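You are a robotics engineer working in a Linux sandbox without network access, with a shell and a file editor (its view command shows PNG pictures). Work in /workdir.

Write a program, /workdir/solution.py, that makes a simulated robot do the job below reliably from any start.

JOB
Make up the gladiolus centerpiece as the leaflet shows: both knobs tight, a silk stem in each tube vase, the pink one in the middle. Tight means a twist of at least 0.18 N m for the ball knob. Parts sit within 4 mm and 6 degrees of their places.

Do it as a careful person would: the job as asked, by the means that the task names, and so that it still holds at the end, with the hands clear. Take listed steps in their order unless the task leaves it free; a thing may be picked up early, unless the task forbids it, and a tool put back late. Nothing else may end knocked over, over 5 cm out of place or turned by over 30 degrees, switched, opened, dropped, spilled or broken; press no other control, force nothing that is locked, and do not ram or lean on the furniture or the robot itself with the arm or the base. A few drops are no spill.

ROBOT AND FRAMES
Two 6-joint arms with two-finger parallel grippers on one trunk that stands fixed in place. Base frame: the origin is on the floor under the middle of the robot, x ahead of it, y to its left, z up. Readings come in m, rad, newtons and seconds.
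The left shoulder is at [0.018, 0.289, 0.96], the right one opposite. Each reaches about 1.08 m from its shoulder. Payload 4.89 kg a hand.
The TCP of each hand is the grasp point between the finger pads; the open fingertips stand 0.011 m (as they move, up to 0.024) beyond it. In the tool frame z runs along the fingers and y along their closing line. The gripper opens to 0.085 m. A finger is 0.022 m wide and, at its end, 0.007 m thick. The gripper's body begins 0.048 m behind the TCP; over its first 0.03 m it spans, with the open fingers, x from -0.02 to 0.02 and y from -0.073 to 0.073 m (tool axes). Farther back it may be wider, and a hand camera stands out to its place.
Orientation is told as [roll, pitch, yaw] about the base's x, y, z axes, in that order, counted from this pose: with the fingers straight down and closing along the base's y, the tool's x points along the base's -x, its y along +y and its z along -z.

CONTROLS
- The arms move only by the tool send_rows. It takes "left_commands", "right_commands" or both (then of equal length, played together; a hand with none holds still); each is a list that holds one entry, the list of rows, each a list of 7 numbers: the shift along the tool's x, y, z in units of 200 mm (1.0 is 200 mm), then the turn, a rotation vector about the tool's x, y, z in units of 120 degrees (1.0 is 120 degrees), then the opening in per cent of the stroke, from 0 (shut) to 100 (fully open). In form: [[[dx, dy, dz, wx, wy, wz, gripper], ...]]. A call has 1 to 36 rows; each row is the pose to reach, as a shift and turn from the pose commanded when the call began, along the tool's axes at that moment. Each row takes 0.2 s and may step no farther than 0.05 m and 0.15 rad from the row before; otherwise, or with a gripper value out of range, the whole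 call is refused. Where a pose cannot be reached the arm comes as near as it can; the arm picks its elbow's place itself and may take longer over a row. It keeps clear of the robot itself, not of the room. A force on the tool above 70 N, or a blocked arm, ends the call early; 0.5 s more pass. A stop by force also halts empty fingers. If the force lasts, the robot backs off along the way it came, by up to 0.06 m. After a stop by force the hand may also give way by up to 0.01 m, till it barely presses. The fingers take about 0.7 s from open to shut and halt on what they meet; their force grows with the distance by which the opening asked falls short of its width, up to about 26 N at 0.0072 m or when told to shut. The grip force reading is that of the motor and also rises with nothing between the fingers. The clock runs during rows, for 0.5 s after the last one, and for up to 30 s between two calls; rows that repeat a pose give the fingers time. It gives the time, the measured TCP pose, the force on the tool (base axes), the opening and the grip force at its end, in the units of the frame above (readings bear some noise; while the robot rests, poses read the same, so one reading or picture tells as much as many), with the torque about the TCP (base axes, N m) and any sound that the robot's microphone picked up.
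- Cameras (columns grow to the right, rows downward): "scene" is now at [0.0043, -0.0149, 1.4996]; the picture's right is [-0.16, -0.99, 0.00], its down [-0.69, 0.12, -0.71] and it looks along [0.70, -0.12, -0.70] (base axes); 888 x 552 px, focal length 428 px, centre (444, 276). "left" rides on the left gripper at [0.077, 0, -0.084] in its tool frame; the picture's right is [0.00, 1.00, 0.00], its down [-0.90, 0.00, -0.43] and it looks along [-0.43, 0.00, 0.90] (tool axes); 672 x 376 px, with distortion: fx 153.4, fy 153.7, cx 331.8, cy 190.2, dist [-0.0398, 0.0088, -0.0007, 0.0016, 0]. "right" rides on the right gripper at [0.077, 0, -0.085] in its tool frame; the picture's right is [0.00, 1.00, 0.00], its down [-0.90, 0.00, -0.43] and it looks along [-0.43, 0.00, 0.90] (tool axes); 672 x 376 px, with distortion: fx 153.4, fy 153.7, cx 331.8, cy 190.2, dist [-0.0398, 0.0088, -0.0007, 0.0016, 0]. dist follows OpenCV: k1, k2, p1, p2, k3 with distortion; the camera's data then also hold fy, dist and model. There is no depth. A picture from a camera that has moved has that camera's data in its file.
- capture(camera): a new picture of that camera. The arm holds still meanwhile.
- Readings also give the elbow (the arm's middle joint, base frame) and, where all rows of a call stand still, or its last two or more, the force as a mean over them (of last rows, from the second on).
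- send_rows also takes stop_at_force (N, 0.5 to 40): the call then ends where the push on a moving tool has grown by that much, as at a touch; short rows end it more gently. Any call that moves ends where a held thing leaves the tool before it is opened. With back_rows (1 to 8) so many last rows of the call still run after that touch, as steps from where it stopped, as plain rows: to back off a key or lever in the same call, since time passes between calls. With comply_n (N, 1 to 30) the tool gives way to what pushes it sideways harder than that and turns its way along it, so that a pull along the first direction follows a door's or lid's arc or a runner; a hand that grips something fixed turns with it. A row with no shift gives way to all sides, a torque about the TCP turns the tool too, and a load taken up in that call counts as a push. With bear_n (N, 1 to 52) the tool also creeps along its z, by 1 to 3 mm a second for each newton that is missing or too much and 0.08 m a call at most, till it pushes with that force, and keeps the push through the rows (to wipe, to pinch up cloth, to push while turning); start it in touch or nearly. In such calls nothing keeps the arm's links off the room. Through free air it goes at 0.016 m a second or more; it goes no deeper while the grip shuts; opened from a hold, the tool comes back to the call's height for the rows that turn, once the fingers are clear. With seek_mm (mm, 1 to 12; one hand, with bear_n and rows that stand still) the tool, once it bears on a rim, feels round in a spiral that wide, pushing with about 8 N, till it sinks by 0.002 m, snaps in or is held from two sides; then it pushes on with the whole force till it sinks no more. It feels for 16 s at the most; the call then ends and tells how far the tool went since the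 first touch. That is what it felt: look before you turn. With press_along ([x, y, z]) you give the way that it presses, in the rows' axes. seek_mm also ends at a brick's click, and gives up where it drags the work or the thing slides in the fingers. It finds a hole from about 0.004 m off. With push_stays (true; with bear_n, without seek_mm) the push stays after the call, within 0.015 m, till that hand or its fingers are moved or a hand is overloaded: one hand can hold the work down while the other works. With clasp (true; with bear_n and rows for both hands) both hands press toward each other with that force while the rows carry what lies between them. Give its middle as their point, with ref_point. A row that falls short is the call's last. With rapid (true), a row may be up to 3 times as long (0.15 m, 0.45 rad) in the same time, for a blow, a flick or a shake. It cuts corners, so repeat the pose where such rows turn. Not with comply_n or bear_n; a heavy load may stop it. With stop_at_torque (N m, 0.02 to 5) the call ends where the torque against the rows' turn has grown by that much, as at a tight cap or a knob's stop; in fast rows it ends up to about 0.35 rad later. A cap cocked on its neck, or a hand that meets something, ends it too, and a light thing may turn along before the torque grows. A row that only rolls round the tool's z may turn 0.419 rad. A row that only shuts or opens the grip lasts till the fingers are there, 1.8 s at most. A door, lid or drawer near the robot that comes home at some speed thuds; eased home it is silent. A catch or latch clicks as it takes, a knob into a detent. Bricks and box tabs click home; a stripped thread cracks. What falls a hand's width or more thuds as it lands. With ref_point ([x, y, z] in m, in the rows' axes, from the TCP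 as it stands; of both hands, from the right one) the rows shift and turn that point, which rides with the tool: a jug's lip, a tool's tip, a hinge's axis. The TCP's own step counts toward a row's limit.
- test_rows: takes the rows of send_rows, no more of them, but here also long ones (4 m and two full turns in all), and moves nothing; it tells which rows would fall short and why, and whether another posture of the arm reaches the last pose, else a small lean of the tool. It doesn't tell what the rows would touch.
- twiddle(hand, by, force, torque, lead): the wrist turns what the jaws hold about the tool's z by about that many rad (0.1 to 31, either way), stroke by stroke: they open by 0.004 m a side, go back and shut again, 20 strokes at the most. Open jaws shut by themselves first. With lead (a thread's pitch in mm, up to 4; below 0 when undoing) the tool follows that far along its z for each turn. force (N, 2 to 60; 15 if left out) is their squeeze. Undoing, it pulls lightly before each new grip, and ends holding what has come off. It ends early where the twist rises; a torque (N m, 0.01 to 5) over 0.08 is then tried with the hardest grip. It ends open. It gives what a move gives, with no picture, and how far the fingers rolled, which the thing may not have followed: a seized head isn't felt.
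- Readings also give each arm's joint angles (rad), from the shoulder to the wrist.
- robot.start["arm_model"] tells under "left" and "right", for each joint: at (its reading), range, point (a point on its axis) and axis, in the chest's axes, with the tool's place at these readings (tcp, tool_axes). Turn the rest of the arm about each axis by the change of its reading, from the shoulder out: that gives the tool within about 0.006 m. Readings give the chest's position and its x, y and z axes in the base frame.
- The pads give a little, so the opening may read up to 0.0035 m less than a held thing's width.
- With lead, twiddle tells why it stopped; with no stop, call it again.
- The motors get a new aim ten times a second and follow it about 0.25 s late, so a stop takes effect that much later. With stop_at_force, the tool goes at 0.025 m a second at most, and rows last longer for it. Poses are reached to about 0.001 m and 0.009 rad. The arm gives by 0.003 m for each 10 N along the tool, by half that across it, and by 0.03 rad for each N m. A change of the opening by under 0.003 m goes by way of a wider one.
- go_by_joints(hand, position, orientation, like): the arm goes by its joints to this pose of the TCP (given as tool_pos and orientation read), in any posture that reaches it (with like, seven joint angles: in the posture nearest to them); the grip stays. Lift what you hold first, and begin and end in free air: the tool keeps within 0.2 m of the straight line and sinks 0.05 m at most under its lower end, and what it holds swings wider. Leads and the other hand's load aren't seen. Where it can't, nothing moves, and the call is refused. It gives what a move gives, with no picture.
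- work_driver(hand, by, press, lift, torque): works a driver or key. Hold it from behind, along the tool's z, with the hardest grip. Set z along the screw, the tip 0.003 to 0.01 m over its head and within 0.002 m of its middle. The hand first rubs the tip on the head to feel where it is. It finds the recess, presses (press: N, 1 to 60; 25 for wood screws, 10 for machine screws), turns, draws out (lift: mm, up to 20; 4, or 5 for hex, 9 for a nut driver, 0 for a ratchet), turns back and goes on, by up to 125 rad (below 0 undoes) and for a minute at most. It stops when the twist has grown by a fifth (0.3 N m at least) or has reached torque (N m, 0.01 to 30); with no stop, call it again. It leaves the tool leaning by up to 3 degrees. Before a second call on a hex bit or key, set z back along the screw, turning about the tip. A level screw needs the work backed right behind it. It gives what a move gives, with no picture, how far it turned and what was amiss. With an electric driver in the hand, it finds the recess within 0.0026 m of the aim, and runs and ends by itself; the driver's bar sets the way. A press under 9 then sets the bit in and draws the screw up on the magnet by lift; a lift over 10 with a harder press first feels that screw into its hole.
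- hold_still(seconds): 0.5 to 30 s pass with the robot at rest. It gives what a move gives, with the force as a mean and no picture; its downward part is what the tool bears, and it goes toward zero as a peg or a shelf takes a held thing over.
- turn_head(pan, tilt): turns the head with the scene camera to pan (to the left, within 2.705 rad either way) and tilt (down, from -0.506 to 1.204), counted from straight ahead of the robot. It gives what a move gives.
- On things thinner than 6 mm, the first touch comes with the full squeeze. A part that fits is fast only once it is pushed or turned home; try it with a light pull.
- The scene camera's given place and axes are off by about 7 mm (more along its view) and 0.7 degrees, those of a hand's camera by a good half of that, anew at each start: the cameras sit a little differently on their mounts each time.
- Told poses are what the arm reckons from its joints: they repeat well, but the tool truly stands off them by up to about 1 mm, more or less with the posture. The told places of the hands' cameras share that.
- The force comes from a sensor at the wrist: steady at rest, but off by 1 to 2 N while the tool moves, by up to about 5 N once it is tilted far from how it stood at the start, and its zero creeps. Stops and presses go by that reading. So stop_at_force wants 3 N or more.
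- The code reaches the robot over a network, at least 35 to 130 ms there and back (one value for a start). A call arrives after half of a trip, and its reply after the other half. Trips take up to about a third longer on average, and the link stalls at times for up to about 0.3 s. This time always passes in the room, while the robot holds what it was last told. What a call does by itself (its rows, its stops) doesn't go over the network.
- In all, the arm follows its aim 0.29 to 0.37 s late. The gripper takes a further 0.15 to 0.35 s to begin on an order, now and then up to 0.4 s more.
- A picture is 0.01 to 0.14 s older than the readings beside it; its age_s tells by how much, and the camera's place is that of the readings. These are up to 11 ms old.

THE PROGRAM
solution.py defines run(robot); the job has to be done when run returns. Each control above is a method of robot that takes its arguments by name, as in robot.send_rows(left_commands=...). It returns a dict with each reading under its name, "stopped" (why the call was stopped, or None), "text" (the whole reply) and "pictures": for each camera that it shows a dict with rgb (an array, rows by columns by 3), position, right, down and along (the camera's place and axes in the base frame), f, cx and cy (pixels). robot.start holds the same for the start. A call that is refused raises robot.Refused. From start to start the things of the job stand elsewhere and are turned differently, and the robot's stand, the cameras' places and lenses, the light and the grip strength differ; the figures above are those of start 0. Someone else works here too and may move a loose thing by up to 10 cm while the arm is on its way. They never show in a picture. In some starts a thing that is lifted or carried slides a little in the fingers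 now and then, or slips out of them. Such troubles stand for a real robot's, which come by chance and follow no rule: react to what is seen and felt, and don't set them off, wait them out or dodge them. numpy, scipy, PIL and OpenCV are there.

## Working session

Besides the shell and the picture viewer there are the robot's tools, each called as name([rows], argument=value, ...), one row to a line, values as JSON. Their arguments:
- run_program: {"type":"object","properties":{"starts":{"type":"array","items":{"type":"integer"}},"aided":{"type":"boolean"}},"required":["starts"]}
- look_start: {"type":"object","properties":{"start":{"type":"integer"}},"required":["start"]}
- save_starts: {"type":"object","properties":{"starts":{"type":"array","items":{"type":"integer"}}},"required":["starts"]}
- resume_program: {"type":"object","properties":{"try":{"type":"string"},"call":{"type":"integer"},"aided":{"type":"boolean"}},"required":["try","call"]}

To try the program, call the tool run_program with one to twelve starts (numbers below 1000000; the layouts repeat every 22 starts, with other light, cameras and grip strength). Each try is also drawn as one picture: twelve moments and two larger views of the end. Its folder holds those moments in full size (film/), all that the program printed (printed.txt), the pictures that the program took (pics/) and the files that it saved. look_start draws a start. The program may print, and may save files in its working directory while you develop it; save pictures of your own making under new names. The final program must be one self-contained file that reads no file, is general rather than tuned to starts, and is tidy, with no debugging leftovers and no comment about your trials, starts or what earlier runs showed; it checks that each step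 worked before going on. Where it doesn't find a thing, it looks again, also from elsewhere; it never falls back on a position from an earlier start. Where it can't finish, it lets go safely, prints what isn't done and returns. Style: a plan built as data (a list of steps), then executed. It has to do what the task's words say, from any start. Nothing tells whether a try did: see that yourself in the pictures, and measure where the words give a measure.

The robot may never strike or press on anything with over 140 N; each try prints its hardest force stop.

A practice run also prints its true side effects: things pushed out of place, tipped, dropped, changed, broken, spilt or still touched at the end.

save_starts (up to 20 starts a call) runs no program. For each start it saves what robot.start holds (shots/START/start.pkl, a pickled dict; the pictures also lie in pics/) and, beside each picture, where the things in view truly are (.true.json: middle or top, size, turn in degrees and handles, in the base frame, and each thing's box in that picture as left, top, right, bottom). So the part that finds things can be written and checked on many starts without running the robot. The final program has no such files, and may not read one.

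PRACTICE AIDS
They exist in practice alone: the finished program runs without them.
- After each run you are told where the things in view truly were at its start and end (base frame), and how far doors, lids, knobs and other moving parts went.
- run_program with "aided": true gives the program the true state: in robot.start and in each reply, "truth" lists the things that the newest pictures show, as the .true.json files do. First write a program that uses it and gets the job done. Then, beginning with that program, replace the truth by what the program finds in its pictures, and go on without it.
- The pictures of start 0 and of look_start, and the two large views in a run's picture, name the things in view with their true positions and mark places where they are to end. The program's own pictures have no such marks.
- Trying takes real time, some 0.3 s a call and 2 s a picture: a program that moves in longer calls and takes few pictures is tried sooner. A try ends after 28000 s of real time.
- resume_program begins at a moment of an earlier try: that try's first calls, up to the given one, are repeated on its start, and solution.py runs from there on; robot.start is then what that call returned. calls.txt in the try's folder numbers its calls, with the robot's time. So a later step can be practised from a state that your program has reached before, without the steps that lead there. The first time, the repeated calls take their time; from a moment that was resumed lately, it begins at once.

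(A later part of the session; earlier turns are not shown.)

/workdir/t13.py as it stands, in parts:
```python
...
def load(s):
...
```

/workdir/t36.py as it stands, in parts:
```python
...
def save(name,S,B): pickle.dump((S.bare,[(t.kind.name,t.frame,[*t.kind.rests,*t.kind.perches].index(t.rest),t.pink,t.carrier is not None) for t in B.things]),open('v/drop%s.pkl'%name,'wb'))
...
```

run_program(starts=[136,137,138,139,140,141,142,143,144,145,146,147], aided=false)

```text
start 136: the program ran to its end; ended at 1111 s after 351 calls; force stops 0; side effects: none; picture: runs/039_start136/film.png
truly, at the start (base frame, m): vase stand base middle [0.777, -0.061, 0.804], turned -162.0 degrees; top rail middle [0.875, 0.17, 0.746], turned -3.0 degrees; tube vase middle [0.659, 0.251, 0.812], turned 83.0 degrees; silk gladiolus middle [0.819, -0.321, 0.776], turned -90.0 degrees; tube vase middle [0.84, 0.239, 0.812], turned 42.0 degrees; silk gladiolus middle [0.818, -0.396, 0.776], turned -90.0 degrees; tube vase middle [0.86, 0.397, 0.812], turned 91.0 degrees; silk gladiolus middle [0.819, -0.246, 0.776], turned -90.0 degrees; ball knob middle [0.79, 0.358, 0.757], turned 26.0 degrees; ball knob middle [0.721, 0.285, 0.757], turned -77.0 degrees; garage door remote middle [0.76, 0.54, 0.748], turned 7.0 degrees; stem rest middle [0.811, -0.321, 0.759], turned -90.0 degrees; blue mailer right inner wall middle [0.745, 0.643, 0.741], turned to -0.0 degrees (shut 90.0, open 0.0); tube holder middle [0.86, 0.295, 0.753], turned -90.0 degrees; blue mailer right wall top middle [0.745, 0.675, 0.741], turned to -0.0 degrees (shut 90.0, open 0.0); blue mailer right front ear middle [0.671, 0.72, 0.741], turned to -0.0 degrees (shut 90.0, open 0.0)
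truly, at the end (base frame, m): vase stand base middle [0.755, -0.04, 0.804], turned -126.0 degrees; top rail middle [0.754, -0.039, 0.854], turned 54.0 degrees; tube vase middle [0.796, 0.017, 0.824], turned 48.0 degrees; silk gladiolus middle [0.803, 0.024, 0.938], turned -98.0 degrees; tube vase middle [0.754, -0.04, 0.824], turned 7.0 degrees; silk gladiolus middle [0.754, -0.031, 0.939], turned -57.0 degrees; tube vase middle [0.714, -0.096, 0.824], turned -4.0 degrees; silk gladiolus middle [0.716, -0.085, 0.938], turned -37.0 degrees; ball knob middle [0.824, 0.056, 0.877], turned -104.0 degrees; ball knob middle [0.685, -0.135, 0.877], turned -120.0 degrees
truly, parts that move: blue mailer right inner wall turns from 90 (shut) to 0 (open) degrees: -0 at the start, -0 to -0 on the way, -0 at the end; blue mailer right wall top turns from 90 (shut) to 0 (open) degrees: -0 at the start, -0 to -0 on the way, -0 at the end; blue mailer right front ear turns from 90 (shut) to 0 (open) degrees: -0 at the start, -0 to -0 on the way, -0 at the end; blue mailer right outer wall turns from 90 (shut) to 0 (open) degrees: -0 at the start, -0 to -0 on the way, -0 at the end; blue mailer right back ear turns from 90 (shut) to 0 (open) degrees: 0 at the start, 0 to 0 on the way, 0 at the end
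The centerpiece is made up.

start 137: the program ran to its end; ended at 1106 s after 339 calls; force stops 0; side effects: none; picture: runs/039_start137/film.png
truly, at the start (base frame, m): vase stand base middle [0.791, -0.117, 0.804], turned 176.0 degrees; top rail middle [0.873, 0.094, 0.746], turned 1.0 degrees; tube vase middle [0.709, 0.296, 0.812], turned 9.0 degrees; silk gladiolus middle [0.833, -0.356, 0.776], turned -88.0 degrees; tube vase middle [0.854, 0.275, 0.818], turned -102.0 degrees; silk gladiolus middle [0.835, -0.431, 0.776], turned -88.0 degrees; tube vase middle [0.96, -0.094, 0.812], turned -156.0 degrees; silk gladiolus middle [0.831, -0.281, 0.776], turned -88.0 degrees; ball knob middle [0.774, 0.17, 0.757], turned 114.0 degrees; ball knob middle [0.72, 0.02, 0.757], turned -57.0 degrees; garage door remote middle [0.76, 0.49, 0.748], turned 7.0 degrees; tube holder middle [0.854, 0.275, 0.753], turned -102.0 degrees; blue mailer right inner wall middle [0.745, 0.593, 0.741], turned to -0.0 degrees (shut 90.0, open 0.0); blue mailer right wall top middle [0.745, 0.625, 0.741], turned to -0.0 degrees (shut 90.0, open 0.0); blue mailer right front ear middle [0.671, 0.67, 0.741], turned to -0.0 degrees (shut 90.0, open 0.0); blue mailer right outer wall middle [0.745, 0.657, 0.741], turned to -0.0 degrees (shut 90.0, open 0.0)
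truly, at the end (base frame, m): vase stand base middle [0.769, -0.117, 0.804], turned 158.0 degrees; top rail middle [0.769, -0.117, 0.854], turned -23.0 degrees; tube vase middle [0.77, -0.117, 0.824], turned -74.0 degrees; silk gladiolus middle [0.716, -0.092, 0.938], turned -118.0 degrees; tube vase middle [0.705, -0.09, 0.824], turned -171.0 degrees; silk gladiolus middle [0.773, -0.107, 0.938], turned -69.0 degrees; tube vase middle [0.834, -0.143, 0.824], turned -164.0 degrees; silk gladiolus middle [0.841, -0.135, 0.938], turned -65.0 degrees; ball knob middle [0.66, -0.072, 0.877], turned -5.0 degrees; ball knob middle [0.879, -0.162, 0.877], turned -41.0 degrees
truly, parts that move: blue mailer right inner wall turns from 90 (shut) to 0 (open) degrees: -0 at the start, -0 to -0 on the way, -0 at the end; blue mailer right wall top turns from 90 (shut) to 0 (open) degrees: -0 at the start, -0 to -0 on the way, -0 at the end; blue mailer right front ear turns from 90 (shut) to 0 (open) degrees: -0 at the start, -0 to -0 on the way, -0 at the end; blue mailer right outer wall turns from 90 (shut) to 0 (open) degrees: -0 at the start, -0 to -0 on the way, -0 at the end; blue mailer right back ear turns from 90 (shut) to 0 (open) degrees: 0 at the start, 0 to 0 on the way, 0 at the end
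The centerpiece is made up.

start 138: the program ran to its end; ended at 1148 s after 379 calls; force stops 0; side effects: none; picture: runs/039_start138/film.png
truly, at the start (base frame, m): vase stand base middle [0.784, -0.284, 0.804], turned -168.0 degrees; top rail middle [0.826, -0.013, 0.746], turned 171.0 degrees; tube vase middle [0.643, 0.089, 0.812], turned 157.0 degrees; silk gladiolus middle [0.821, -0.54, 0.776], turned -94.0 degrees; tube vase middle [0.813, -0.177, 0.812], turned 176.0 degrees; silk gladiolus middle [0.815, -0.615, 0.776], turned -94.0 degrees; tube vase middle [0.808, -0.117, 0.812], turned -95.0 degrees; silk gladiolus middle [0.827, -0.465, 0.776], turned -94.0 degrees; ball knob middle [0.697, 0.245, 0.757], turned 39.0 degrees; ball knob middle [0.811, 0.174, 0.757], turned -69.0 degrees; stem rest middle [0.813, -0.54, 0.759], turned -94.0 degrees; tube holder middle [0.86, 0.095, 0.753], turned -90.0 degrees; garage door remote middle [0.76, 0.34, 0.748], turned 7.0 degrees
truly, at the end (base frame, m): vase stand base middle [0.784, -0.283, 0.804], turned -169.0 degrees; top rail middle [0.784, -0.284, 0.854], turned -169.0 degrees; tube vase middle [0.853, -0.27, 0.824], turned 94.0 degrees; silk gladiolus middle [0.723, -0.292, 0.939], turned -53.0 degrees; tube vase middle [0.715, -0.297, 0.825], turned 142.0 degrees; silk gladiolus middle [0.795, -0.284, 0.939], turned -109.0 degrees; tube vase middle [0.785, -0.283, 0.824], turned 126.0 degrees; silk gladiolus middle [0.853, -0.26, 0.939], turned -40.0 degrees; ball knob middle [0.9, -0.261, 0.877], turned -62.0 degrees; ball knob middle [0.668, -0.306, 0.877], turned -82.0 degrees
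truly, parts that move: blue mailer right inner wall turns from 90 (shut) to 0 (open) degrees: -0 at the start, -0 to -0 on the way, -0 at the end; blue mailer right wall top turns from 90 (shut) to 0 (open) degrees: -0 at the start, -0 to -0 on the way, -0 at the end; blue mailer right outer wall turns from 90 (shut) to 0 (open) degrees: -0 at the start, -0 to -0 on the way, -0 at the end; blue mailer right front ear turns from 90 (shut) to 0 (open) degrees: -0 at the start, -0 to -0 on the way, -0 at the end; blue mailer right back ear turns from 90 (shut) to 0 (open) degrees: 0 at the start, 0 to 0 on the way, 0 at the end
The centerpiece is made up.

start 139: the program ran to its end; ended at 1118 s after 365 calls; force stops 0; side effects: none; picture: runs/039_start139/film.png
truly, at the start (base frame, m): vase stand base middle [0.818, -0.188, 0.804], turned 14.0 degrees; top rail middle [0.862, -0.022, 0.746], turned -158.0 degrees; tube vase middle [0.728, 0.247, 0.812], turned 22.0 degrees; silk gladiolus middle [0.819, -0.4, 0.776], turned -90.0 degrees; tube vase middle [0.87, 0.114, 0.812], turned -129.0 degrees; silk gladiolus middle [0.819, -0.475, 0.776], turned -90.0 degrees; tube vase middle [0.99, 0.234, 0.812], turned -21.0 degrees; silk gladiolus middle [0.819, -0.325, 0.776], turned -90.0 degrees; ball knob middle [0.662, 0.112, 0.757], turned 84.0 degrees; ball knob middle [0.747, 0.107, 0.757], turned 141.0 degrees; garage door remote middle [0.76, 0.44, 0.748], turned 7.0 degrees; blue mailer right inner wall middle [0.745, 0.543, 0.741], turned to -0.0 degrees (shut 90.0, open 0.0); tube holder middle [0.86, 0.195, 0.753], turned -90.0 degrees; stem rest middle [0.811, -0.4, 0.759], turned -90.0 degrees; blue mailer right wall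 top middle [0.745, 0.575, 0.741], turned to -0.0 degrees (shut 90.0, open 0.0)
truly, at the end (base frame, m): vase stand base middle [0.775, -0.206, 0.804], turned 3.0 degrees; top rail middle [0.775, -0.206, 0.854], turned -177.0 degrees; tube vase middle [0.845, -0.202, 0.824], turned 11.0 degrees; silk gladiolus middle [0.711, -0.202, 0.939], turned -90.0 degrees; tube vase middle [0.775, -0.206, 0.824], turned -83.0 degrees; silk gladiolus middle [0.786, -0.206, 0.938], turned -115.0 degrees; tube vase middle [0.705, -0.21, 0.824], turned -35.0 degrees; silk gladiolus middle [0.844, -0.192, 0.939], turned -34.0 degrees; ball knob middle [0.893, -0.2, 0.877], turned 126.0 degrees; ball knob middle [0.657, -0.212, 0.877], turned 155.0 degrees
truly, parts that move: blue mailer right inner wall turns from 90 (shut) to 0 (open) degrees: -0 at the start, -0 to -0 on the way, -0 at the end; blue mailer right wall top turns from 90 (shut) to 0 (open) degrees: -0 at the start, -0 to -0 on the way, -0 at the end; blue mailer right outer wall turns from 90 (shut) to 0 (open) degrees: -0 at the start, -0 to -0 on the way, -0 at the end; blue mailer right front ear turns from 90 (shut) to 0 (open) degrees: -0 at the start, -0 to -0 on the way, -0 at the end; blue mailer right back ear turns from 90 (shut) to 0 (open) degrees: 0 at the start, 0 to 0 on the way, 0 at the end; blue mailer right lid wing turns from 90 (shut) to 0 (open) degrees: 0 at the start, 0 to 0 on the way, 0 at the end
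The centerpiece is made up.

start 140: the program ran to its end; ended at 1187 s after 397 calls; force stops 0; side effects: none; picture: runs/039_start140/film.png
truly, at the start (base frame, m): vase stand base middle [0.824, -0.248, 0.804], turned -20.0 degrees; top rail middle [0.809, -0.08, 0.746], turned -17.0 degrees; tube vase middle [0.632, 0.047, 0.812], turned 100.0 degrees; silk gladiolus middle [0.811, -0.549, 0.776], turned -91.0 degrees; tube vase middle [0.834, 0.154, 0.812], turned 105.0 degrees; silk gladiolus middle [0.809, -0.624, 0.776], turned -91.0 degrees; tube vase middle [0.986, -0.073, 0.812], turned -127.0 degrees; silk gladiolus middle [0.812, -0.474, 0.776], turned -91.0 degrees; ball knob middle [0.68, 0.023, 0.757], turned -31.0 degrees; ball knob middle [0.73, 0.054, 0.757], turned 169.0 degrees; stem rest middle [0.803, -0.549, 0.759], turned -91.0 degrees; garage door remote middle [0.76, 0.34, 0.748], turned 7.0 degrees; tube holder middle [0.86, 0.095, 0.753], turned -90.0 degrees
truly, at the end (base frame, m): vase stand base middle [0.799, -0.248, 0.804], turned -30.0 degrees; top rail middle [0.799, -0.248, 0.854], turned -30.0 degrees; tube vase middle [0.859, -0.283, 0.824], turned 85.0 degrees; silk gladiolus middle [0.861, -0.272, 0.938], turned -51.0 degrees; tube vase middle [0.799, -0.248, 0.825], turned 120.0 degrees; silk gladiolus middle [0.805, -0.24, 0.939], turned -82.0 degrees; tube vase middle [0.739, -0.213, 0.824], turned -142.0 degrees; silk gladiolus middle [0.749, -0.215, 0.939], turned -117.0 degrees; ball knob middle [0.696, -0.19, 0.877], turned 44.0 degrees; ball knob middle [0.902, -0.306, 0.877], turned 147.0 degrees
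truly, parts that move: blue mailer right inner wall turns from 90 (shut) to 0 (open) degrees: -0 at the start, -0 to -0 on the way, -0 at the end; blue mailer right wall top turns from 90 (shut) to 0 (open) degrees: -0 at the start, -0 to -0 on the way, -0 at the end; blue mailer right outer wall turns from 90 (shut) to 0 (open) degrees: -0 at the start, -0 to -0 on the way, -0 at the end; blue mailer right front ear turns from 90 (shut) to 0 (open) degrees: -0 at the start, -0 to -0 on the way, -0 at the end; blue mailer right back ear turns from 90 (shut) to 0 (open) degrees: 0 at the start, 0 to 0 on the way, 0 at the end
put a white stem in the near vase: the stand is not where it was
The centerpiece is made up.

start 141: the program ran to its end; ended at 1142 s after 372 calls; force stops 0; side effects: none; picture: runs/039_start141/film.png
truly, at the start (base frame, m): vase stand base middle [0.823, -0.286, 0.804], turned -12.0 degrees; top rail middle [0.664, -0.047, 0.746], turned -84.0 degrees; tube vase middle [0.677, 0.179, 0.812], turned 100.0 degrees; silk gladiolus middle [0.815, -0.5, 0.776], turned -85.0 degrees; tube vase middle [0.913, 0.212, 0.812], turned 118.0 degrees; silk gladiolus middle [0.821, -0.575, 0.776], turned -85.0 degrees; tube vase middle [1.006, 0.123, 0.812], turned 146.0 degrees; silk gladiolus middle [0.808, -0.426, 0.776], turned -85.0 degrees; ball knob middle [0.665, 0.248, 0.757], turned 143.0 degrees; ball knob middle [0.784, 0.206, 0.757], turned -101.0 degrees; stem rest middle [0.807, -0.501, 0.759], turned -85.0 degrees; garage door remote middle [0.76, 0.34, 0.748], turned 7.0 degrees
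truly, at the end (base frame, m): vase stand base middle [0.79, -0.262, 0.804], turned -14.0 degrees; top rail middle [0.789, -0.261, 0.854], turned 167.0 degrees; tube vase middle [0.858, -0.278, 0.824], turned 91.0 degrees; silk gladiolus middle [0.731, -0.241, 0.938], turned -105.0 degrees; tube vase middle [0.79, -0.262, 0.824], turned 57.0 degrees; silk gladiolus middle [0.795, -0.253, 0.939], turned -68.0 degrees; tube vase middle [0.722, -0.246, 0.825], turned 120.0 degrees; silk gladiolus middle [0.862, -0.268, 0.938], turned -55.0 degrees; ball knob middle [0.675, -0.234, 0.877], turned -76.0 degrees
truly, parts that move: blue mailer right inner wall turns from 90 (shut) to 0 (open) degrees: -0 at the start, -0 to -0 on the way, -0 at the end; blue mailer right wall top turns from 90 (shut) to 0 (open) degrees: -0 at the start, -0 to -0 on the way, -0 at the end; blue mailer right outer wall turns from 90 (shut) to 0 (open) degrees: -0 at the start, -0 to -0 on the way, -0 at the end; blue mailer right front ear turns from 90 (shut) to 0 (open) degrees: -0 at the start, -0 to -0 on the way, -0 at the end; blue mailer right back ear turns from 90 (shut) to 0 (open) degrees: 0 at the start, 0 to 0 on the way, 0 at the end; blue mailer right lid wing turns from 90 (shut) to 0 (open) degrees: 0 at the start, 0 to 0 on the way, 0 at the end
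The centerpiece is made up.

start 142: the program ran to its end; ended at 1095 s after 349 calls; force stops 0; side effects: none; picture: runs/039_start142/film.png
truly, at the start (base frame, m): vase stand base middle [0.789, -0.13, 0.804], turned 176.0 degrees; top rail middle [0.866, 0.116, 0.746], turned 7.0 degrees; tube vase middle [0.732, 0.223, 0.812], turned -49.0 degrees; silk gladiolus middle [0.96, -0.361, 0.776], turned -98.0 degrees; tube vase middle [0.74, 0.337, 0.812], turned 159.0 degrees; silk gladiolus middle [0.949, -0.435, 0.776], turned -98.0 degrees; tube vase middle [0.801, 0.033, 0.812], turned -61.0 degrees; silk gladiolus middle [0.97, -0.286, 0.776], turned -98.0 degrees; ball knob middle [0.65, 0.192, 0.757], turned -103.0 degrees; ball knob middle [0.691, 0.038, 0.757], turned 27.0 degrees; garage door remote middle [0.76, 0.49, 0.748], turned 7.0 degrees
truly, at the end (base frame, m): vase stand base middle [0.771, -0.13, 0.804], turned 157.0 degrees; top rail middle [0.772, -0.129, 0.854], turned -23.0 degrees; tube vase middle [0.771, -0.129, 0.824], turned -118.0 degrees; silk gladiolus middle [0.833, -0.148, 0.939], turned -59.0 degrees; tube vase middle [0.707, -0.101, 0.824], turned 90.0 degrees; silk gladiolus middle [0.772, -0.119, 0.939], turned -69.0 degrees; tube vase middle [0.836, -0.157, 0.824], turned -68.0 degrees; silk gladiolus middle [0.708, -0.091, 0.939], turned -58.0 degrees; ball knob middle [0.663, -0.083, 0.877], turned 164.0 degrees; ball knob middle [0.879, -0.176, 0.877], turned 179.0 degrees
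truly, parts that move: blue mailer right inner wall turns from 90 (shut) to 0 (open) degrees: -0 at the start, -0 to -0 on the way, -0 at the end; blue mailer right wall top turns from 90 (shut) to 0 (open) degrees: -0 at the start, -0 to -0 on the way, -0 at the end; blue mailer right outer wall turns from 90 (shut) to 0 (open) degrees: -0 at the start, -0 to -0 on the way, -0 at the end; blue mailer right front ear turns from 90 (shut) to 0 (open) degrees: -0 at the start, -0 to -0 on the way, -0 at the end
The centerpiece is made up.

start 143: the program ran to its end; ended at 1209 s after 374 calls; force stops 0; side effects: none; picture: runs/039_start143/film.png
truly, at the start (base frame, m): vase stand base middle [0.861, -0.125, 0.804], turned 165.0 degrees; top rail middle [0.831, 0.068, 0.746], turned -15.0 degrees; tube vase middle [0.845, 0.308, 0.812], turned 3.0 degrees; silk gladiolus middle [0.837, -0.361, 0.776], turned -86.0 degrees; tube vase middle [0.839, 0.361, 0.812], turned 64.0 degrees; silk gladiolus middle [0.843, -0.436, 0.776], turned -86.0 degrees; tube vase middle [1.024, 0.001, 0.812], turned -171.0 degrees; silk gladiolus middle [0.831, -0.286, 0.776], turned -86.0 degrees; ball knob middle [0.819, 0.42, 0.757], turned 95.0 degrees; ball knob middle [0.695, 0.217, 0.757], turned 134.0 degrees; garage door remote middle [0.76, 0.49, 0.748], turned 7.0 degrees; tube holder middle [0.86, 0.245, 0.753], turned -90.0 degrees; blue mailer right inner wall middle [0.745, 0.593, 0.741], turned to -0.0 degrees (shut 90.0, open 0.0); blue mailer right wall top middle [0.745, 0.625, 0.741], turned to -0.0 degrees (shut 90.0, open 0.0); blue mailer right front ear middle [0.671, 0.67, 0.741], turned to -0.0 degrees (shut 90.0, open 0.0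)
truly, at the end (base frame, m): vase stand base middle [0.778, -0.103, 0.804], turned 147.0 degrees; top rail middle [0.777, -0.103, 0.854], turned -33.0 degrees; tube vase middle [0.778, -0.104, 0.824], turned -71.0 degrees; silk gladiolus middle [0.729, -0.061, 0.938], turned -101.0 degrees; tube vase middle [0.837, -0.141, 0.824], turned 89.0 degrees; silk gladiolus middle [0.785, -0.096, 0.938], turned -82.0 degrees; tube vase middle [0.719, -0.065, 0.824], turned -155.0 degrees; silk gladiolus middle [0.846, -0.135, 0.938], turned -75.0 degrees; ball knob middle [0.679, -0.039, 0.877], turned 56.0 degrees; ball knob middle [0.877, -0.167, 0.877], turned 125.0 degrees
truly, parts that move: blue mailer right inner wall turns from 90 (shut) to 0 (open) degrees: -0 at the start, -0 to -0 on the way, -0 at the end; blue mailer right wall top turns from 90 (shut) to 0 (open) degrees: -0 at the start, -0 to -0 on the way, -0 at the end; blue mailer right front ear turns from 90 (shut) to 0 (open) degrees: -0 at the start, -0 to -0 on the way, -0 at the end; blue mailer right outer wall turns from 90 (shut) to 0 (open) degrees: -0 at the start, -0 to -0 on the way, -0 at the end; blue mailer right back ear turns from 90 (shut) to 0 (open) degrees: 0 at the start, 0 to 0 on the way, 0 at the end
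The centerpiece is made up.

start 144: the program ran to its end; ended at 1099 s after 374 calls; force stops 0; side effects: none; picture: runs/039_start144/film.png
truly, at the start (base frame, m): vase stand base middle [0.763, -0.117, 0.804], turned 75.0 degrees; top rail middle [0.953, -0.185, 0.746], turned -104.0 degrees; tube vase middle [0.735, 0.12, 0.812], turned 27.0 degrees; silk gladiolus middle [0.843, -0.52, 0.776], turned -94.0 degrees; tube vase middle [0.727, 0.203, 0.812], turned -11.0 degrees; silk gladiolus middle [0.837, -0.595, 0.776], turned -94.0 degrees; tube vase middle [0.882, 0.013, 0.812], turned -2.0 degrees; silk gladiolus middle [0.848, -0.446, 0.776], turned -94.0 degrees; ball knob middle [0.631, 0.064, 0.757], turned -172.0 degrees; ball knob middle [0.727, 0.068, 0.757], turned 45.0 degrees; garage door remote middle [0.76, 0.34, 0.748], turned 7.0 degrees; stem rest middle [0.835, -0.52, 0.759], turned -94.0 degrees; blue mailer right inner wall middle [0.745, 0.443, 0.741], turned to -0.0 degrees (shut 90.0, open 0.0); blue mailer right wall top middle [0.745, 0.475, 0.741], turned to -0.0 degrees (shut 90.0, open 0.0); blue mailer right front ear middle [0.671, 0.52, 0.741], turned to -0.0 degrees (shut 90.0, open 0.0); blue mailer right outer wall middle [0.745, 0.507, 0.741], turned to -0.0 degrees (shut 90.0, open 0.0)
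truly, at the end (base frame, m): vase stand base middle [0.76, -0.12, 0.804], turned 74.0 degrees; top rail middle [0.761, -0.121, 0.854], turned -106.0 degrees; tube vase middle [0.78, -0.054, 0.824], turned 11.0 degrees; silk gladiolus middle [0.741, -0.177, 0.939], turned -36.0 degrees; tube vase middle [0.761, -0.121, 0.824], turned -69.0 degrees; silk gladiolus middle [0.765, -0.11, 0.938], turned -45.0 degrees; tube vase middle [0.741, -0.187, 0.824], turned 58.0 degrees; silk gladiolus middle [0.789, -0.058, 0.938], turned -122.0 degrees; ball knob middle [0.793, -0.007, 0.877], turned 103.0 degrees; ball knob middle [0.728, -0.234, 0.877], turned -50.0 degrees
truly, parts that move: blue mailer right inner wall turns from 90 (shut) to 0 (open) degrees: -0 at the start, -0 to -0 on the way, -0 at the end; blue mailer right wall top turns from 90 (shut) to 0 (open) degrees: -0 at the start, -0 to -0 on the way, -0 at the end; blue mailer right front ear turns from 90 (shut) to 0 (open) degrees: -0 at the start, -0 to -0 on the way, -0 at the end; blue mailer right outer wall turns from 90 (shut) to 0 (open) degrees: -0 at the start, -0 to -0 on the way, -0 at the end; blue mailer right back ear turns from 90 (shut) to 0 (open) degrees: 0 at the start, 0 to 0 on the way, 0 at the end
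The centerpiece is made up.

start 145: the program ran to its end; ended at 1166 s after 384 calls; force stops 0; side effects: none; picture: runs/039_start145/film.png
truly, at the start (base frame, m): vase stand base middle [0.794, -0.153, 0.804], turned -177.0 degrees; top rail middle [0.881, 0.022, 0.746], turned 176.0 degrees; tube vase middle [0.653, 0.025, 0.812], turned 32.0 degrees; silk gladiolus middle [0.801, -0.41, 0.776], turned -87.0 degrees; tube vase middle [0.814, 0.095, 0.812], turned -71.0 degrees; silk gladiolus middle [0.806, -0.485, 0.776], turned -87.0 degrees; tube vase middle [1.019, 0.109, 0.812], turned -65.0 degrees; silk gladiolus middle [0.797, -0.335, 0.776], turned -87.0 degrees; ball knob middle [0.693, 0.222, 0.757], turned -170.0 degrees; ball knob middle [0.749, -0.049, 0.757], turned -160.0 degrees; garage door remote middle [0.76, 0.39, 0.748], turned 7.0 degrees; tube holder middle [0.86, 0.145, 0.753], turned -90.0 degrees; blue mailer right inner wall middle [0.745, 0.493, 0.741], turned to -0.0 degrees (shut 90.0, open 0.0); blue mailer right wall top middle [0.745, 0.525, 0.741], turned to -0.0 degrees (shut 90.0, open 0.0)
truly, at the end (base frame, m): vase stand base middle [0.773, -0.174, 0.804], turned 174.0 degrees; top rail middle [0.773, -0.173, 0.854], turned 174.0 degrees; tube vase middle [0.843, -0.181, 0.824], turned 41.0 degrees; silk gladiolus middle [0.711, -0.159, 0.939], turned -74.0 degrees; tube vase middle [0.773, -0.174, 0.824], turned -35.0 degrees; silk gladiolus middle [0.783, -0.171, 0.939], turned -72.0 degrees; tube vase middle [0.704, -0.166, 0.824], turned -69.0 degrees; silk gladiolus middle [0.849, -0.173, 0.939], turned -49.0 degrees; ball knob middle [0.656, -0.161, 0.877], turned 89.0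 degrees; ball knob middle [0.891, -0.186, 0.877], turned -176.0 degrees
truly, parts that move: blue mailer right inner wall turns from 90 (shut) to 0 (open) degrees: -0 at the start, -0 to -0 on the way, -0 at the end; blue mailer right wall top turns from 90 (shut) to 0 (open) degrees: -0 at the start, -0 to -0 on the way, -0 at the end; blue mailer right outer wall turns from 90 (shut) to 0 (open) degrees: -0 at the start, -0 to -0 on the way, -0 at the end; blue mailer right front ear turns from 90 (shut) to 0 (open) degrees: -0 at the start, -0 to -0 on the way, -0 at the end; blue mailer right back ear turns from 90 (shut) to 0 (open) degrees: 0 at the start, 0 to 0 on the way, 0 at the end
screw a knob onto the far post: the knob has slipped out of the right hand
The centerpiece is made up.

start 146: the program ran to its end; ended at 1133 s after 350 calls; force stops 0; side effects: none; picture: runs/039_start146/film.png
truly, at the start (base frame, m): vase stand base middle [0.867, -0.196, 0.804], turned -175.0 degrees; top rail middle [0.807, 0.084, 0.746], turned -1.0 degrees; tube vase middle [0.647, 0.167, 0.812], turned -178.0 degrees; silk gladiolus middle [0.811, -0.428, 0.776], turned -90.0 degrees; tube vase middle [0.985, 0.134, 0.812], turned 1.0 degrees; silk gladiolus middle [0.811, -0.503, 0.776], turned -90.0 degrees; tube vase middle [0.831, -0.015, 0.812], turned 56.0 degrees; silk gladiolus middle [0.811, -0.353, 0.776], turned -90.0 degrees; ball knob middle [0.689, 0.02, 0.757], turned -87.0 degrees; ball knob middle [0.737, 0.355, 0.757], turned 47.0 degrees; stem rest middle [0.803, -0.428, 0.759], turned -90.0 degrees; tube holder middle [0.86, 0.195, 0.753], turned -90.0 degrees; garage door remote middle [0.76, 0.44, 0.748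], turned 7.0 degrees; post cap middle [0.77, -0.61, 0.758], turned -90.0 degrees
truly, at the end (base frame, m): vase stand base middle [0.785, -0.194, 0.804], turned 165.0 degrees; top rail middle [0.785, -0.194, 0.854], turned -14.0 degrees; tube vase middle [0.853, -0.212, 0.824], turned -179.0 degrees; silk gladiolus middle [0.726, -0.172, 0.938], turned -96.0 degrees; tube vase middle [0.718, -0.177, 0.825], turned -28.0 degrees; silk gladiolus middle [0.795, -0.191, 0.938], turned -72.0 degrees; tube vase middle [0.785, -0.194, 0.824], turned 100.0 degrees; silk gladiolus middle [0.862, -0.213, 0.939], turned -62.0 degrees; ball knob middle [0.899, -0.224, 0.877], turned 72.0 degrees; ball knob middle [0.671, -0.165, 0.877], turned -64.0 degrees
truly, parts that move: blue mailer right inner wall turns from 90 (shut) to 0 (open) degrees: -0 at the start, -0 to -0 on the way, -0 at the end; blue mailer right wall top turns from 90 (shut) to 0 (open) degrees: -0 at the start, -0 to -0 on the way, -0 at the end; blue mailer right outer wall turns from 90 (shut) to 0 (open) degrees: -0 at the start, -0 to -0 on the way, -0 at the end; blue mailer right front ear turns from 90 (shut) to 0 (open) degrees: -0 at the start, -0 to -0 on the way, -0 at the end; blue mailer right back ear turns from 90 (shut) to 0 (open) degrees: 0 at the start, 0 to 0 on the way, 0 at the end
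The centerpiece is made up.

start 147: the program ran to its end; ended at 1504 s after 480 calls; force stops 0; side effects: none; picture: runs/039_start147/film.png
truly, at the start (base frame, m): vase stand base middle [0.801, -0.275, 0.804], turned 25.0 degrees; top rail middle [0.866, -0.086, 0.746], turned 16.0 degrees; tube vase middle [0.648, -0.026, 0.812], turned 165.0 degrees; silk gladiolus middle [0.824, -0.5, 0.776], turned -90.0 degrees; tube vase middle [0.956, 0.031, 0.812], turned 145.0 degrees; silk gladiolus middle [0.824, -0.575, 0.776], turned -90.0 degrees; tube vase middle [0.868, 0.017, 0.812], turned -179.0 degrees; silk gladiolus middle [0.824, -0.425, 0.776], turned -90.0 degrees; ball knob middle [0.795, 0.175, 0.757], turned 120.0 degrees; ball knob middle [0.726, 0.008, 0.757], turned -23.0 degrees; garage door remote middle [0.76, 0.34, 0.748], turned 7.0 degrees; stem rest middle [0.816, -0.5, 0.759], turned -90.0 degrees; blue mailer right inner wall middle [0.745, 0.444, 0.741], turned to -0.0 degrees (shut 90.0, open 0.0); tube holder middle [0.86, 0.095, 0.753], turned -90.0 degrees; blue mailer right wall top middle [0.745, 0.475, 0.741], turned to -0.0 degrees (shut 90.0, open 0.0); blue mailer right front ear middle [0.671, 0.52, 0.741], turned to -0.0 degrees (shut 90.0, open 0.0)
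truly, at the end (base frame, m): vase stand base middle [0.8, -0.274, 0.804], turned 24.0 degrees; top rail middle [0.8, -0.275, 0.854], turned 24.0 degrees; tube vase middle [0.863, -0.246, 0.824], turned 114.0 degrees; silk gladiolus middle [0.742, -0.295, 0.939], turned -71.0 degrees; tube vase middle [0.736, -0.304, 0.824], turned 109.0 degrees; silk gladiolus middle [0.809, -0.271, 0.939], turned -69.0 degrees; tube vase middle [0.8, -0.275, 0.824], turned 114.0 degrees; silk gladiolus middle [0.872, -0.241, 0.939], turned -98.0 degrees; ball knob middle [0.692, -0.323, 0.877], turned -147.0 degrees; ball knob middle [0.907, -0.226, 0.877], turned -172.0 degrees
truly, parts that move: blue mailer right inner wall turns from 90 (shut) to 0 (open) degrees: -0 at the start, -0 to -0 on the way, -0 at the end; blue mailer right wall top turns from 90 (shut) to 0 (open) degrees: -0 at the start, -0 to -0 on the way, -0 at the end; blue mailer right front ear turns from 90 (shut) to 0 (open) degrees: -0 at the start, -0 to -0 on the way, -0 at the end; blue mailer right outer wall turns from 90 (shut) to 0 (open) degrees: -0 at the start, -0 to -0 on the way, -0 at the end; blue mailer right back ear turns from 90 (shut) to 0 (open) degrees: 0 at the start, 0 to 0 on the way, 0 at the end; blue mailer right lid wing turns from 90 (shut) to 0 (open) degrees: 0 at the start, 0 to 0 on the way, 0 at the end
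screw a knob onto the near post: the knob is not where it was
screw a knob onto the near post: the knob has slipped out of the left hand
screw a knob onto the near post: the knob is not where it was
The centerpiece is made up.
```

```bash
cd /workdir && cmp solution.py final_039.py && cmp solution.py runs/039_start147/solution.py && echo same && python3 - <<'E'
import glob,json,cv2,numpy as np
ends={136:(.755,-.04),137:(.769,-.117),138:(.784,-.283),139:(.775,-.206),140:(.799,-.248),141:(.79,-.262),142:(.771,-.13),143:(.778,-.103),144:(.76,-.12),145:(.773,-.174),146:(.785,-.194),147:(.8,-.274)}
T=[]
for s,(x,y) in ends.items():
    f=sorted(glob.glob(f'runs/039_start{s}/pics/*scene.png'))[-1]; d=json.load(open(f[:-4]+'.json')); im=cv2.imread(f)
    p=np.array([x,y,.92])-d['position']; z=p@d['along']; u=int(d['cx']+d['f']*(p@d['right'])/z); v=int(d['cy']+d['f']*(p@d['down'])/z)
    c=cv2.resize(im[v-110:v+100,u-70:u+70],None,fx=1.9,fy=1.9,interpolation=cv2.INTER_CUBIC); cv2.putText(c,str(s),(5,22),0,.7,(0,255,255),2); T.append(c)
cv2.imwrite('v/a.png',np.vstack([np.hstack(T[:6]),np.hstack(T[6:])]))
E
```

```text
same
```

View /workdir/v/a.png

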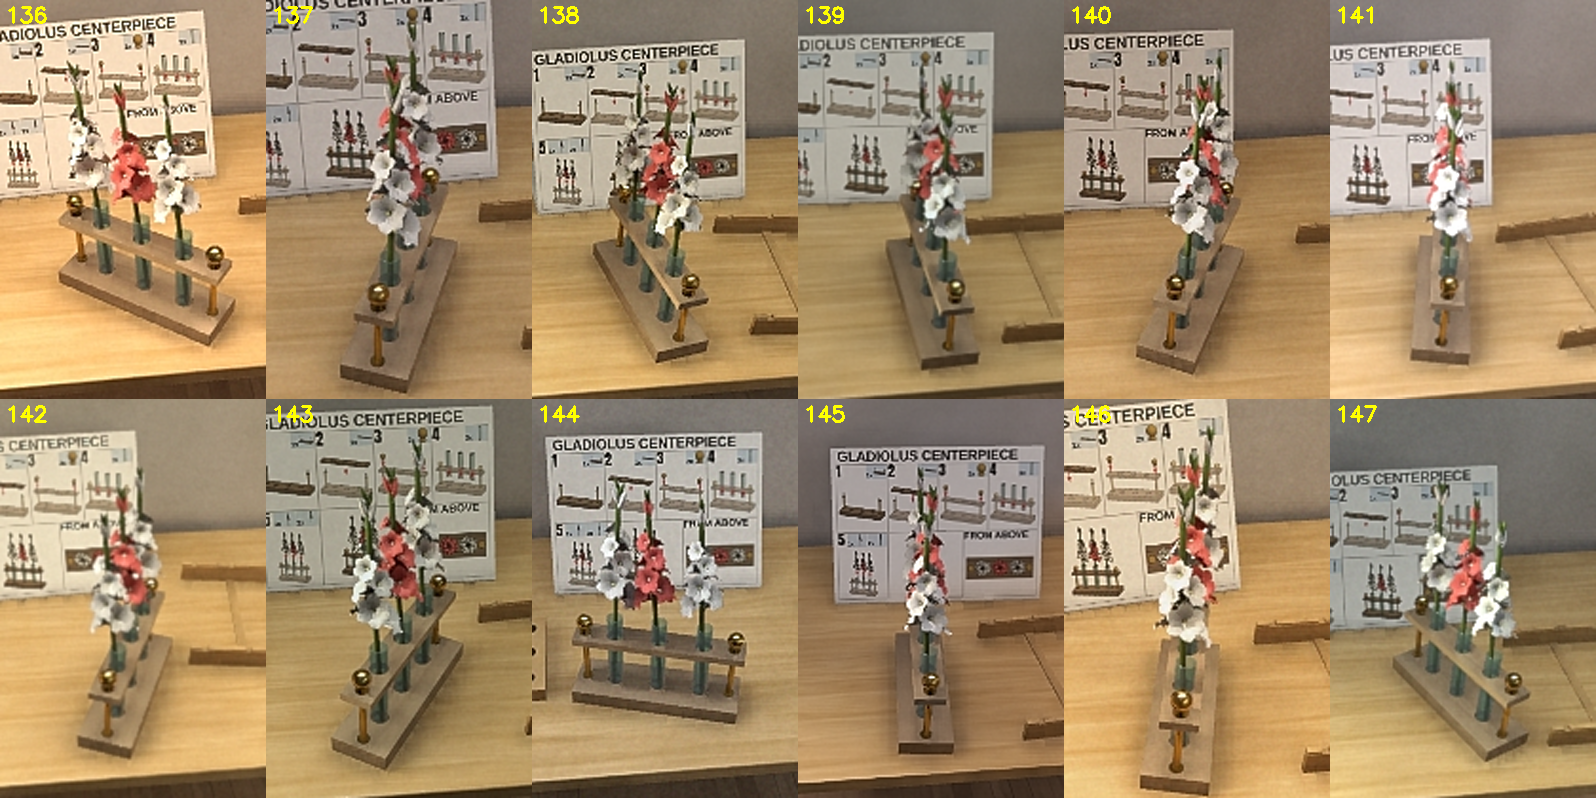

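```bash
cd /workdir && cmp solution.py final_039.py && echo same && python3 -m py_compile solution.py && echo compiles && grep -nE "open\(|pickle|truth|np\.load|imread|imwrite" solution.py | head; ls runs/039_start141; ls runs/039_start141/pics | tail -40; cat runs/039_start141/printed.txt | tail -30; tail -15 runs/039_start141/calls.txt
```

```text
same
compiles
calls.txt
film
film.png
pics
printed.txt
solution.py
355_right.json
355_right.png
358_right.json
358_right.png
360_right.json
360_right.png
362_right.json
362_right.png
368_right.json
368_right.png
372_right.json
372_right.png
375_right.json
375_right.png
377_right.json
377_right.png
381_right.json
381_right.png
384_right.json
384_right.png
386_right.json
386_right.png
388_right.json
388_right.png
394_right.json
394_right.png
398_right.json
398_right.png
400_right.json
400_right.png
402_right.json
402_right.png
408_right.json
408_right.png
411_right.json
411_right.png
413_right.json
413_right.png
416_scene.json
416_scene.png
The centerpiece is made up.
358 1109.8 s capture
359 1112.8 s send_rows
360 1114.1 s send_rows
361 1115.5 s send_rows
362 1116.8 s send_rows
363 1124.3 s send_rows
364 1124.4 s capture
365 1126.2 s send_rows
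366 1130.5 s send_rows
367 1130.6 s capture
368 1136.0 s send_rows
369 1136.1 s capture
370 1140.7 s send_rows
371 1141.8 s turn_head
372 1141.9 s capture
```

```bash
cd /workdir && python3 - <<'E'
from PIL import Image, ImageDraw
import glob,os
fs=sorted(glob.glob('runs/039_start141/pics/*_right.png')+glob.glob('runs/039_start141/pics/*_left.png'),key=lambda f:int(os.path.basename(f).split('_')[0]))
pick=[f for f in fs if int(os.path.basename(f).split('_')[0]) in (358,362,381,388,411,413)]
W,H=672,376
im=Image.new('RGB',(W*2,H*3))
for i,f in enumerate(pick):
    p=Image.open(f).convert('RGB'); ImageDraw.Draw(p).text((5,5),os.path.basename(f),fill=(255,0,0))
    im.paste(p,((i%2)*W,(i//2)*H))
im.save('v/b.png')
E
```

```text
(no output)
```

View /workdir/v/b.png

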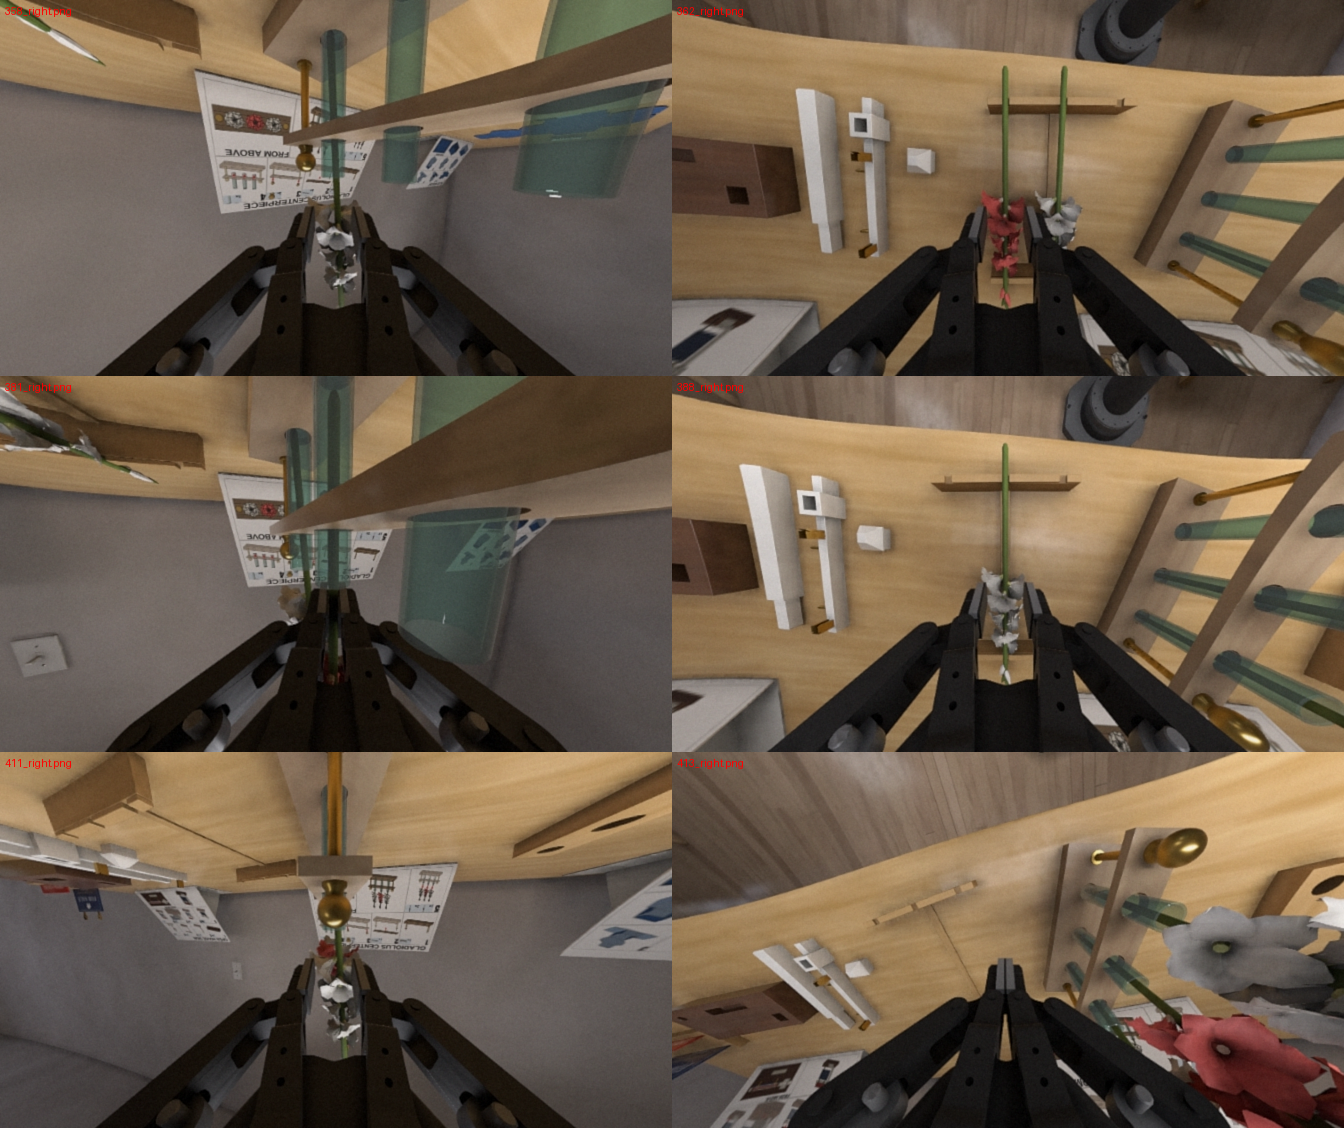

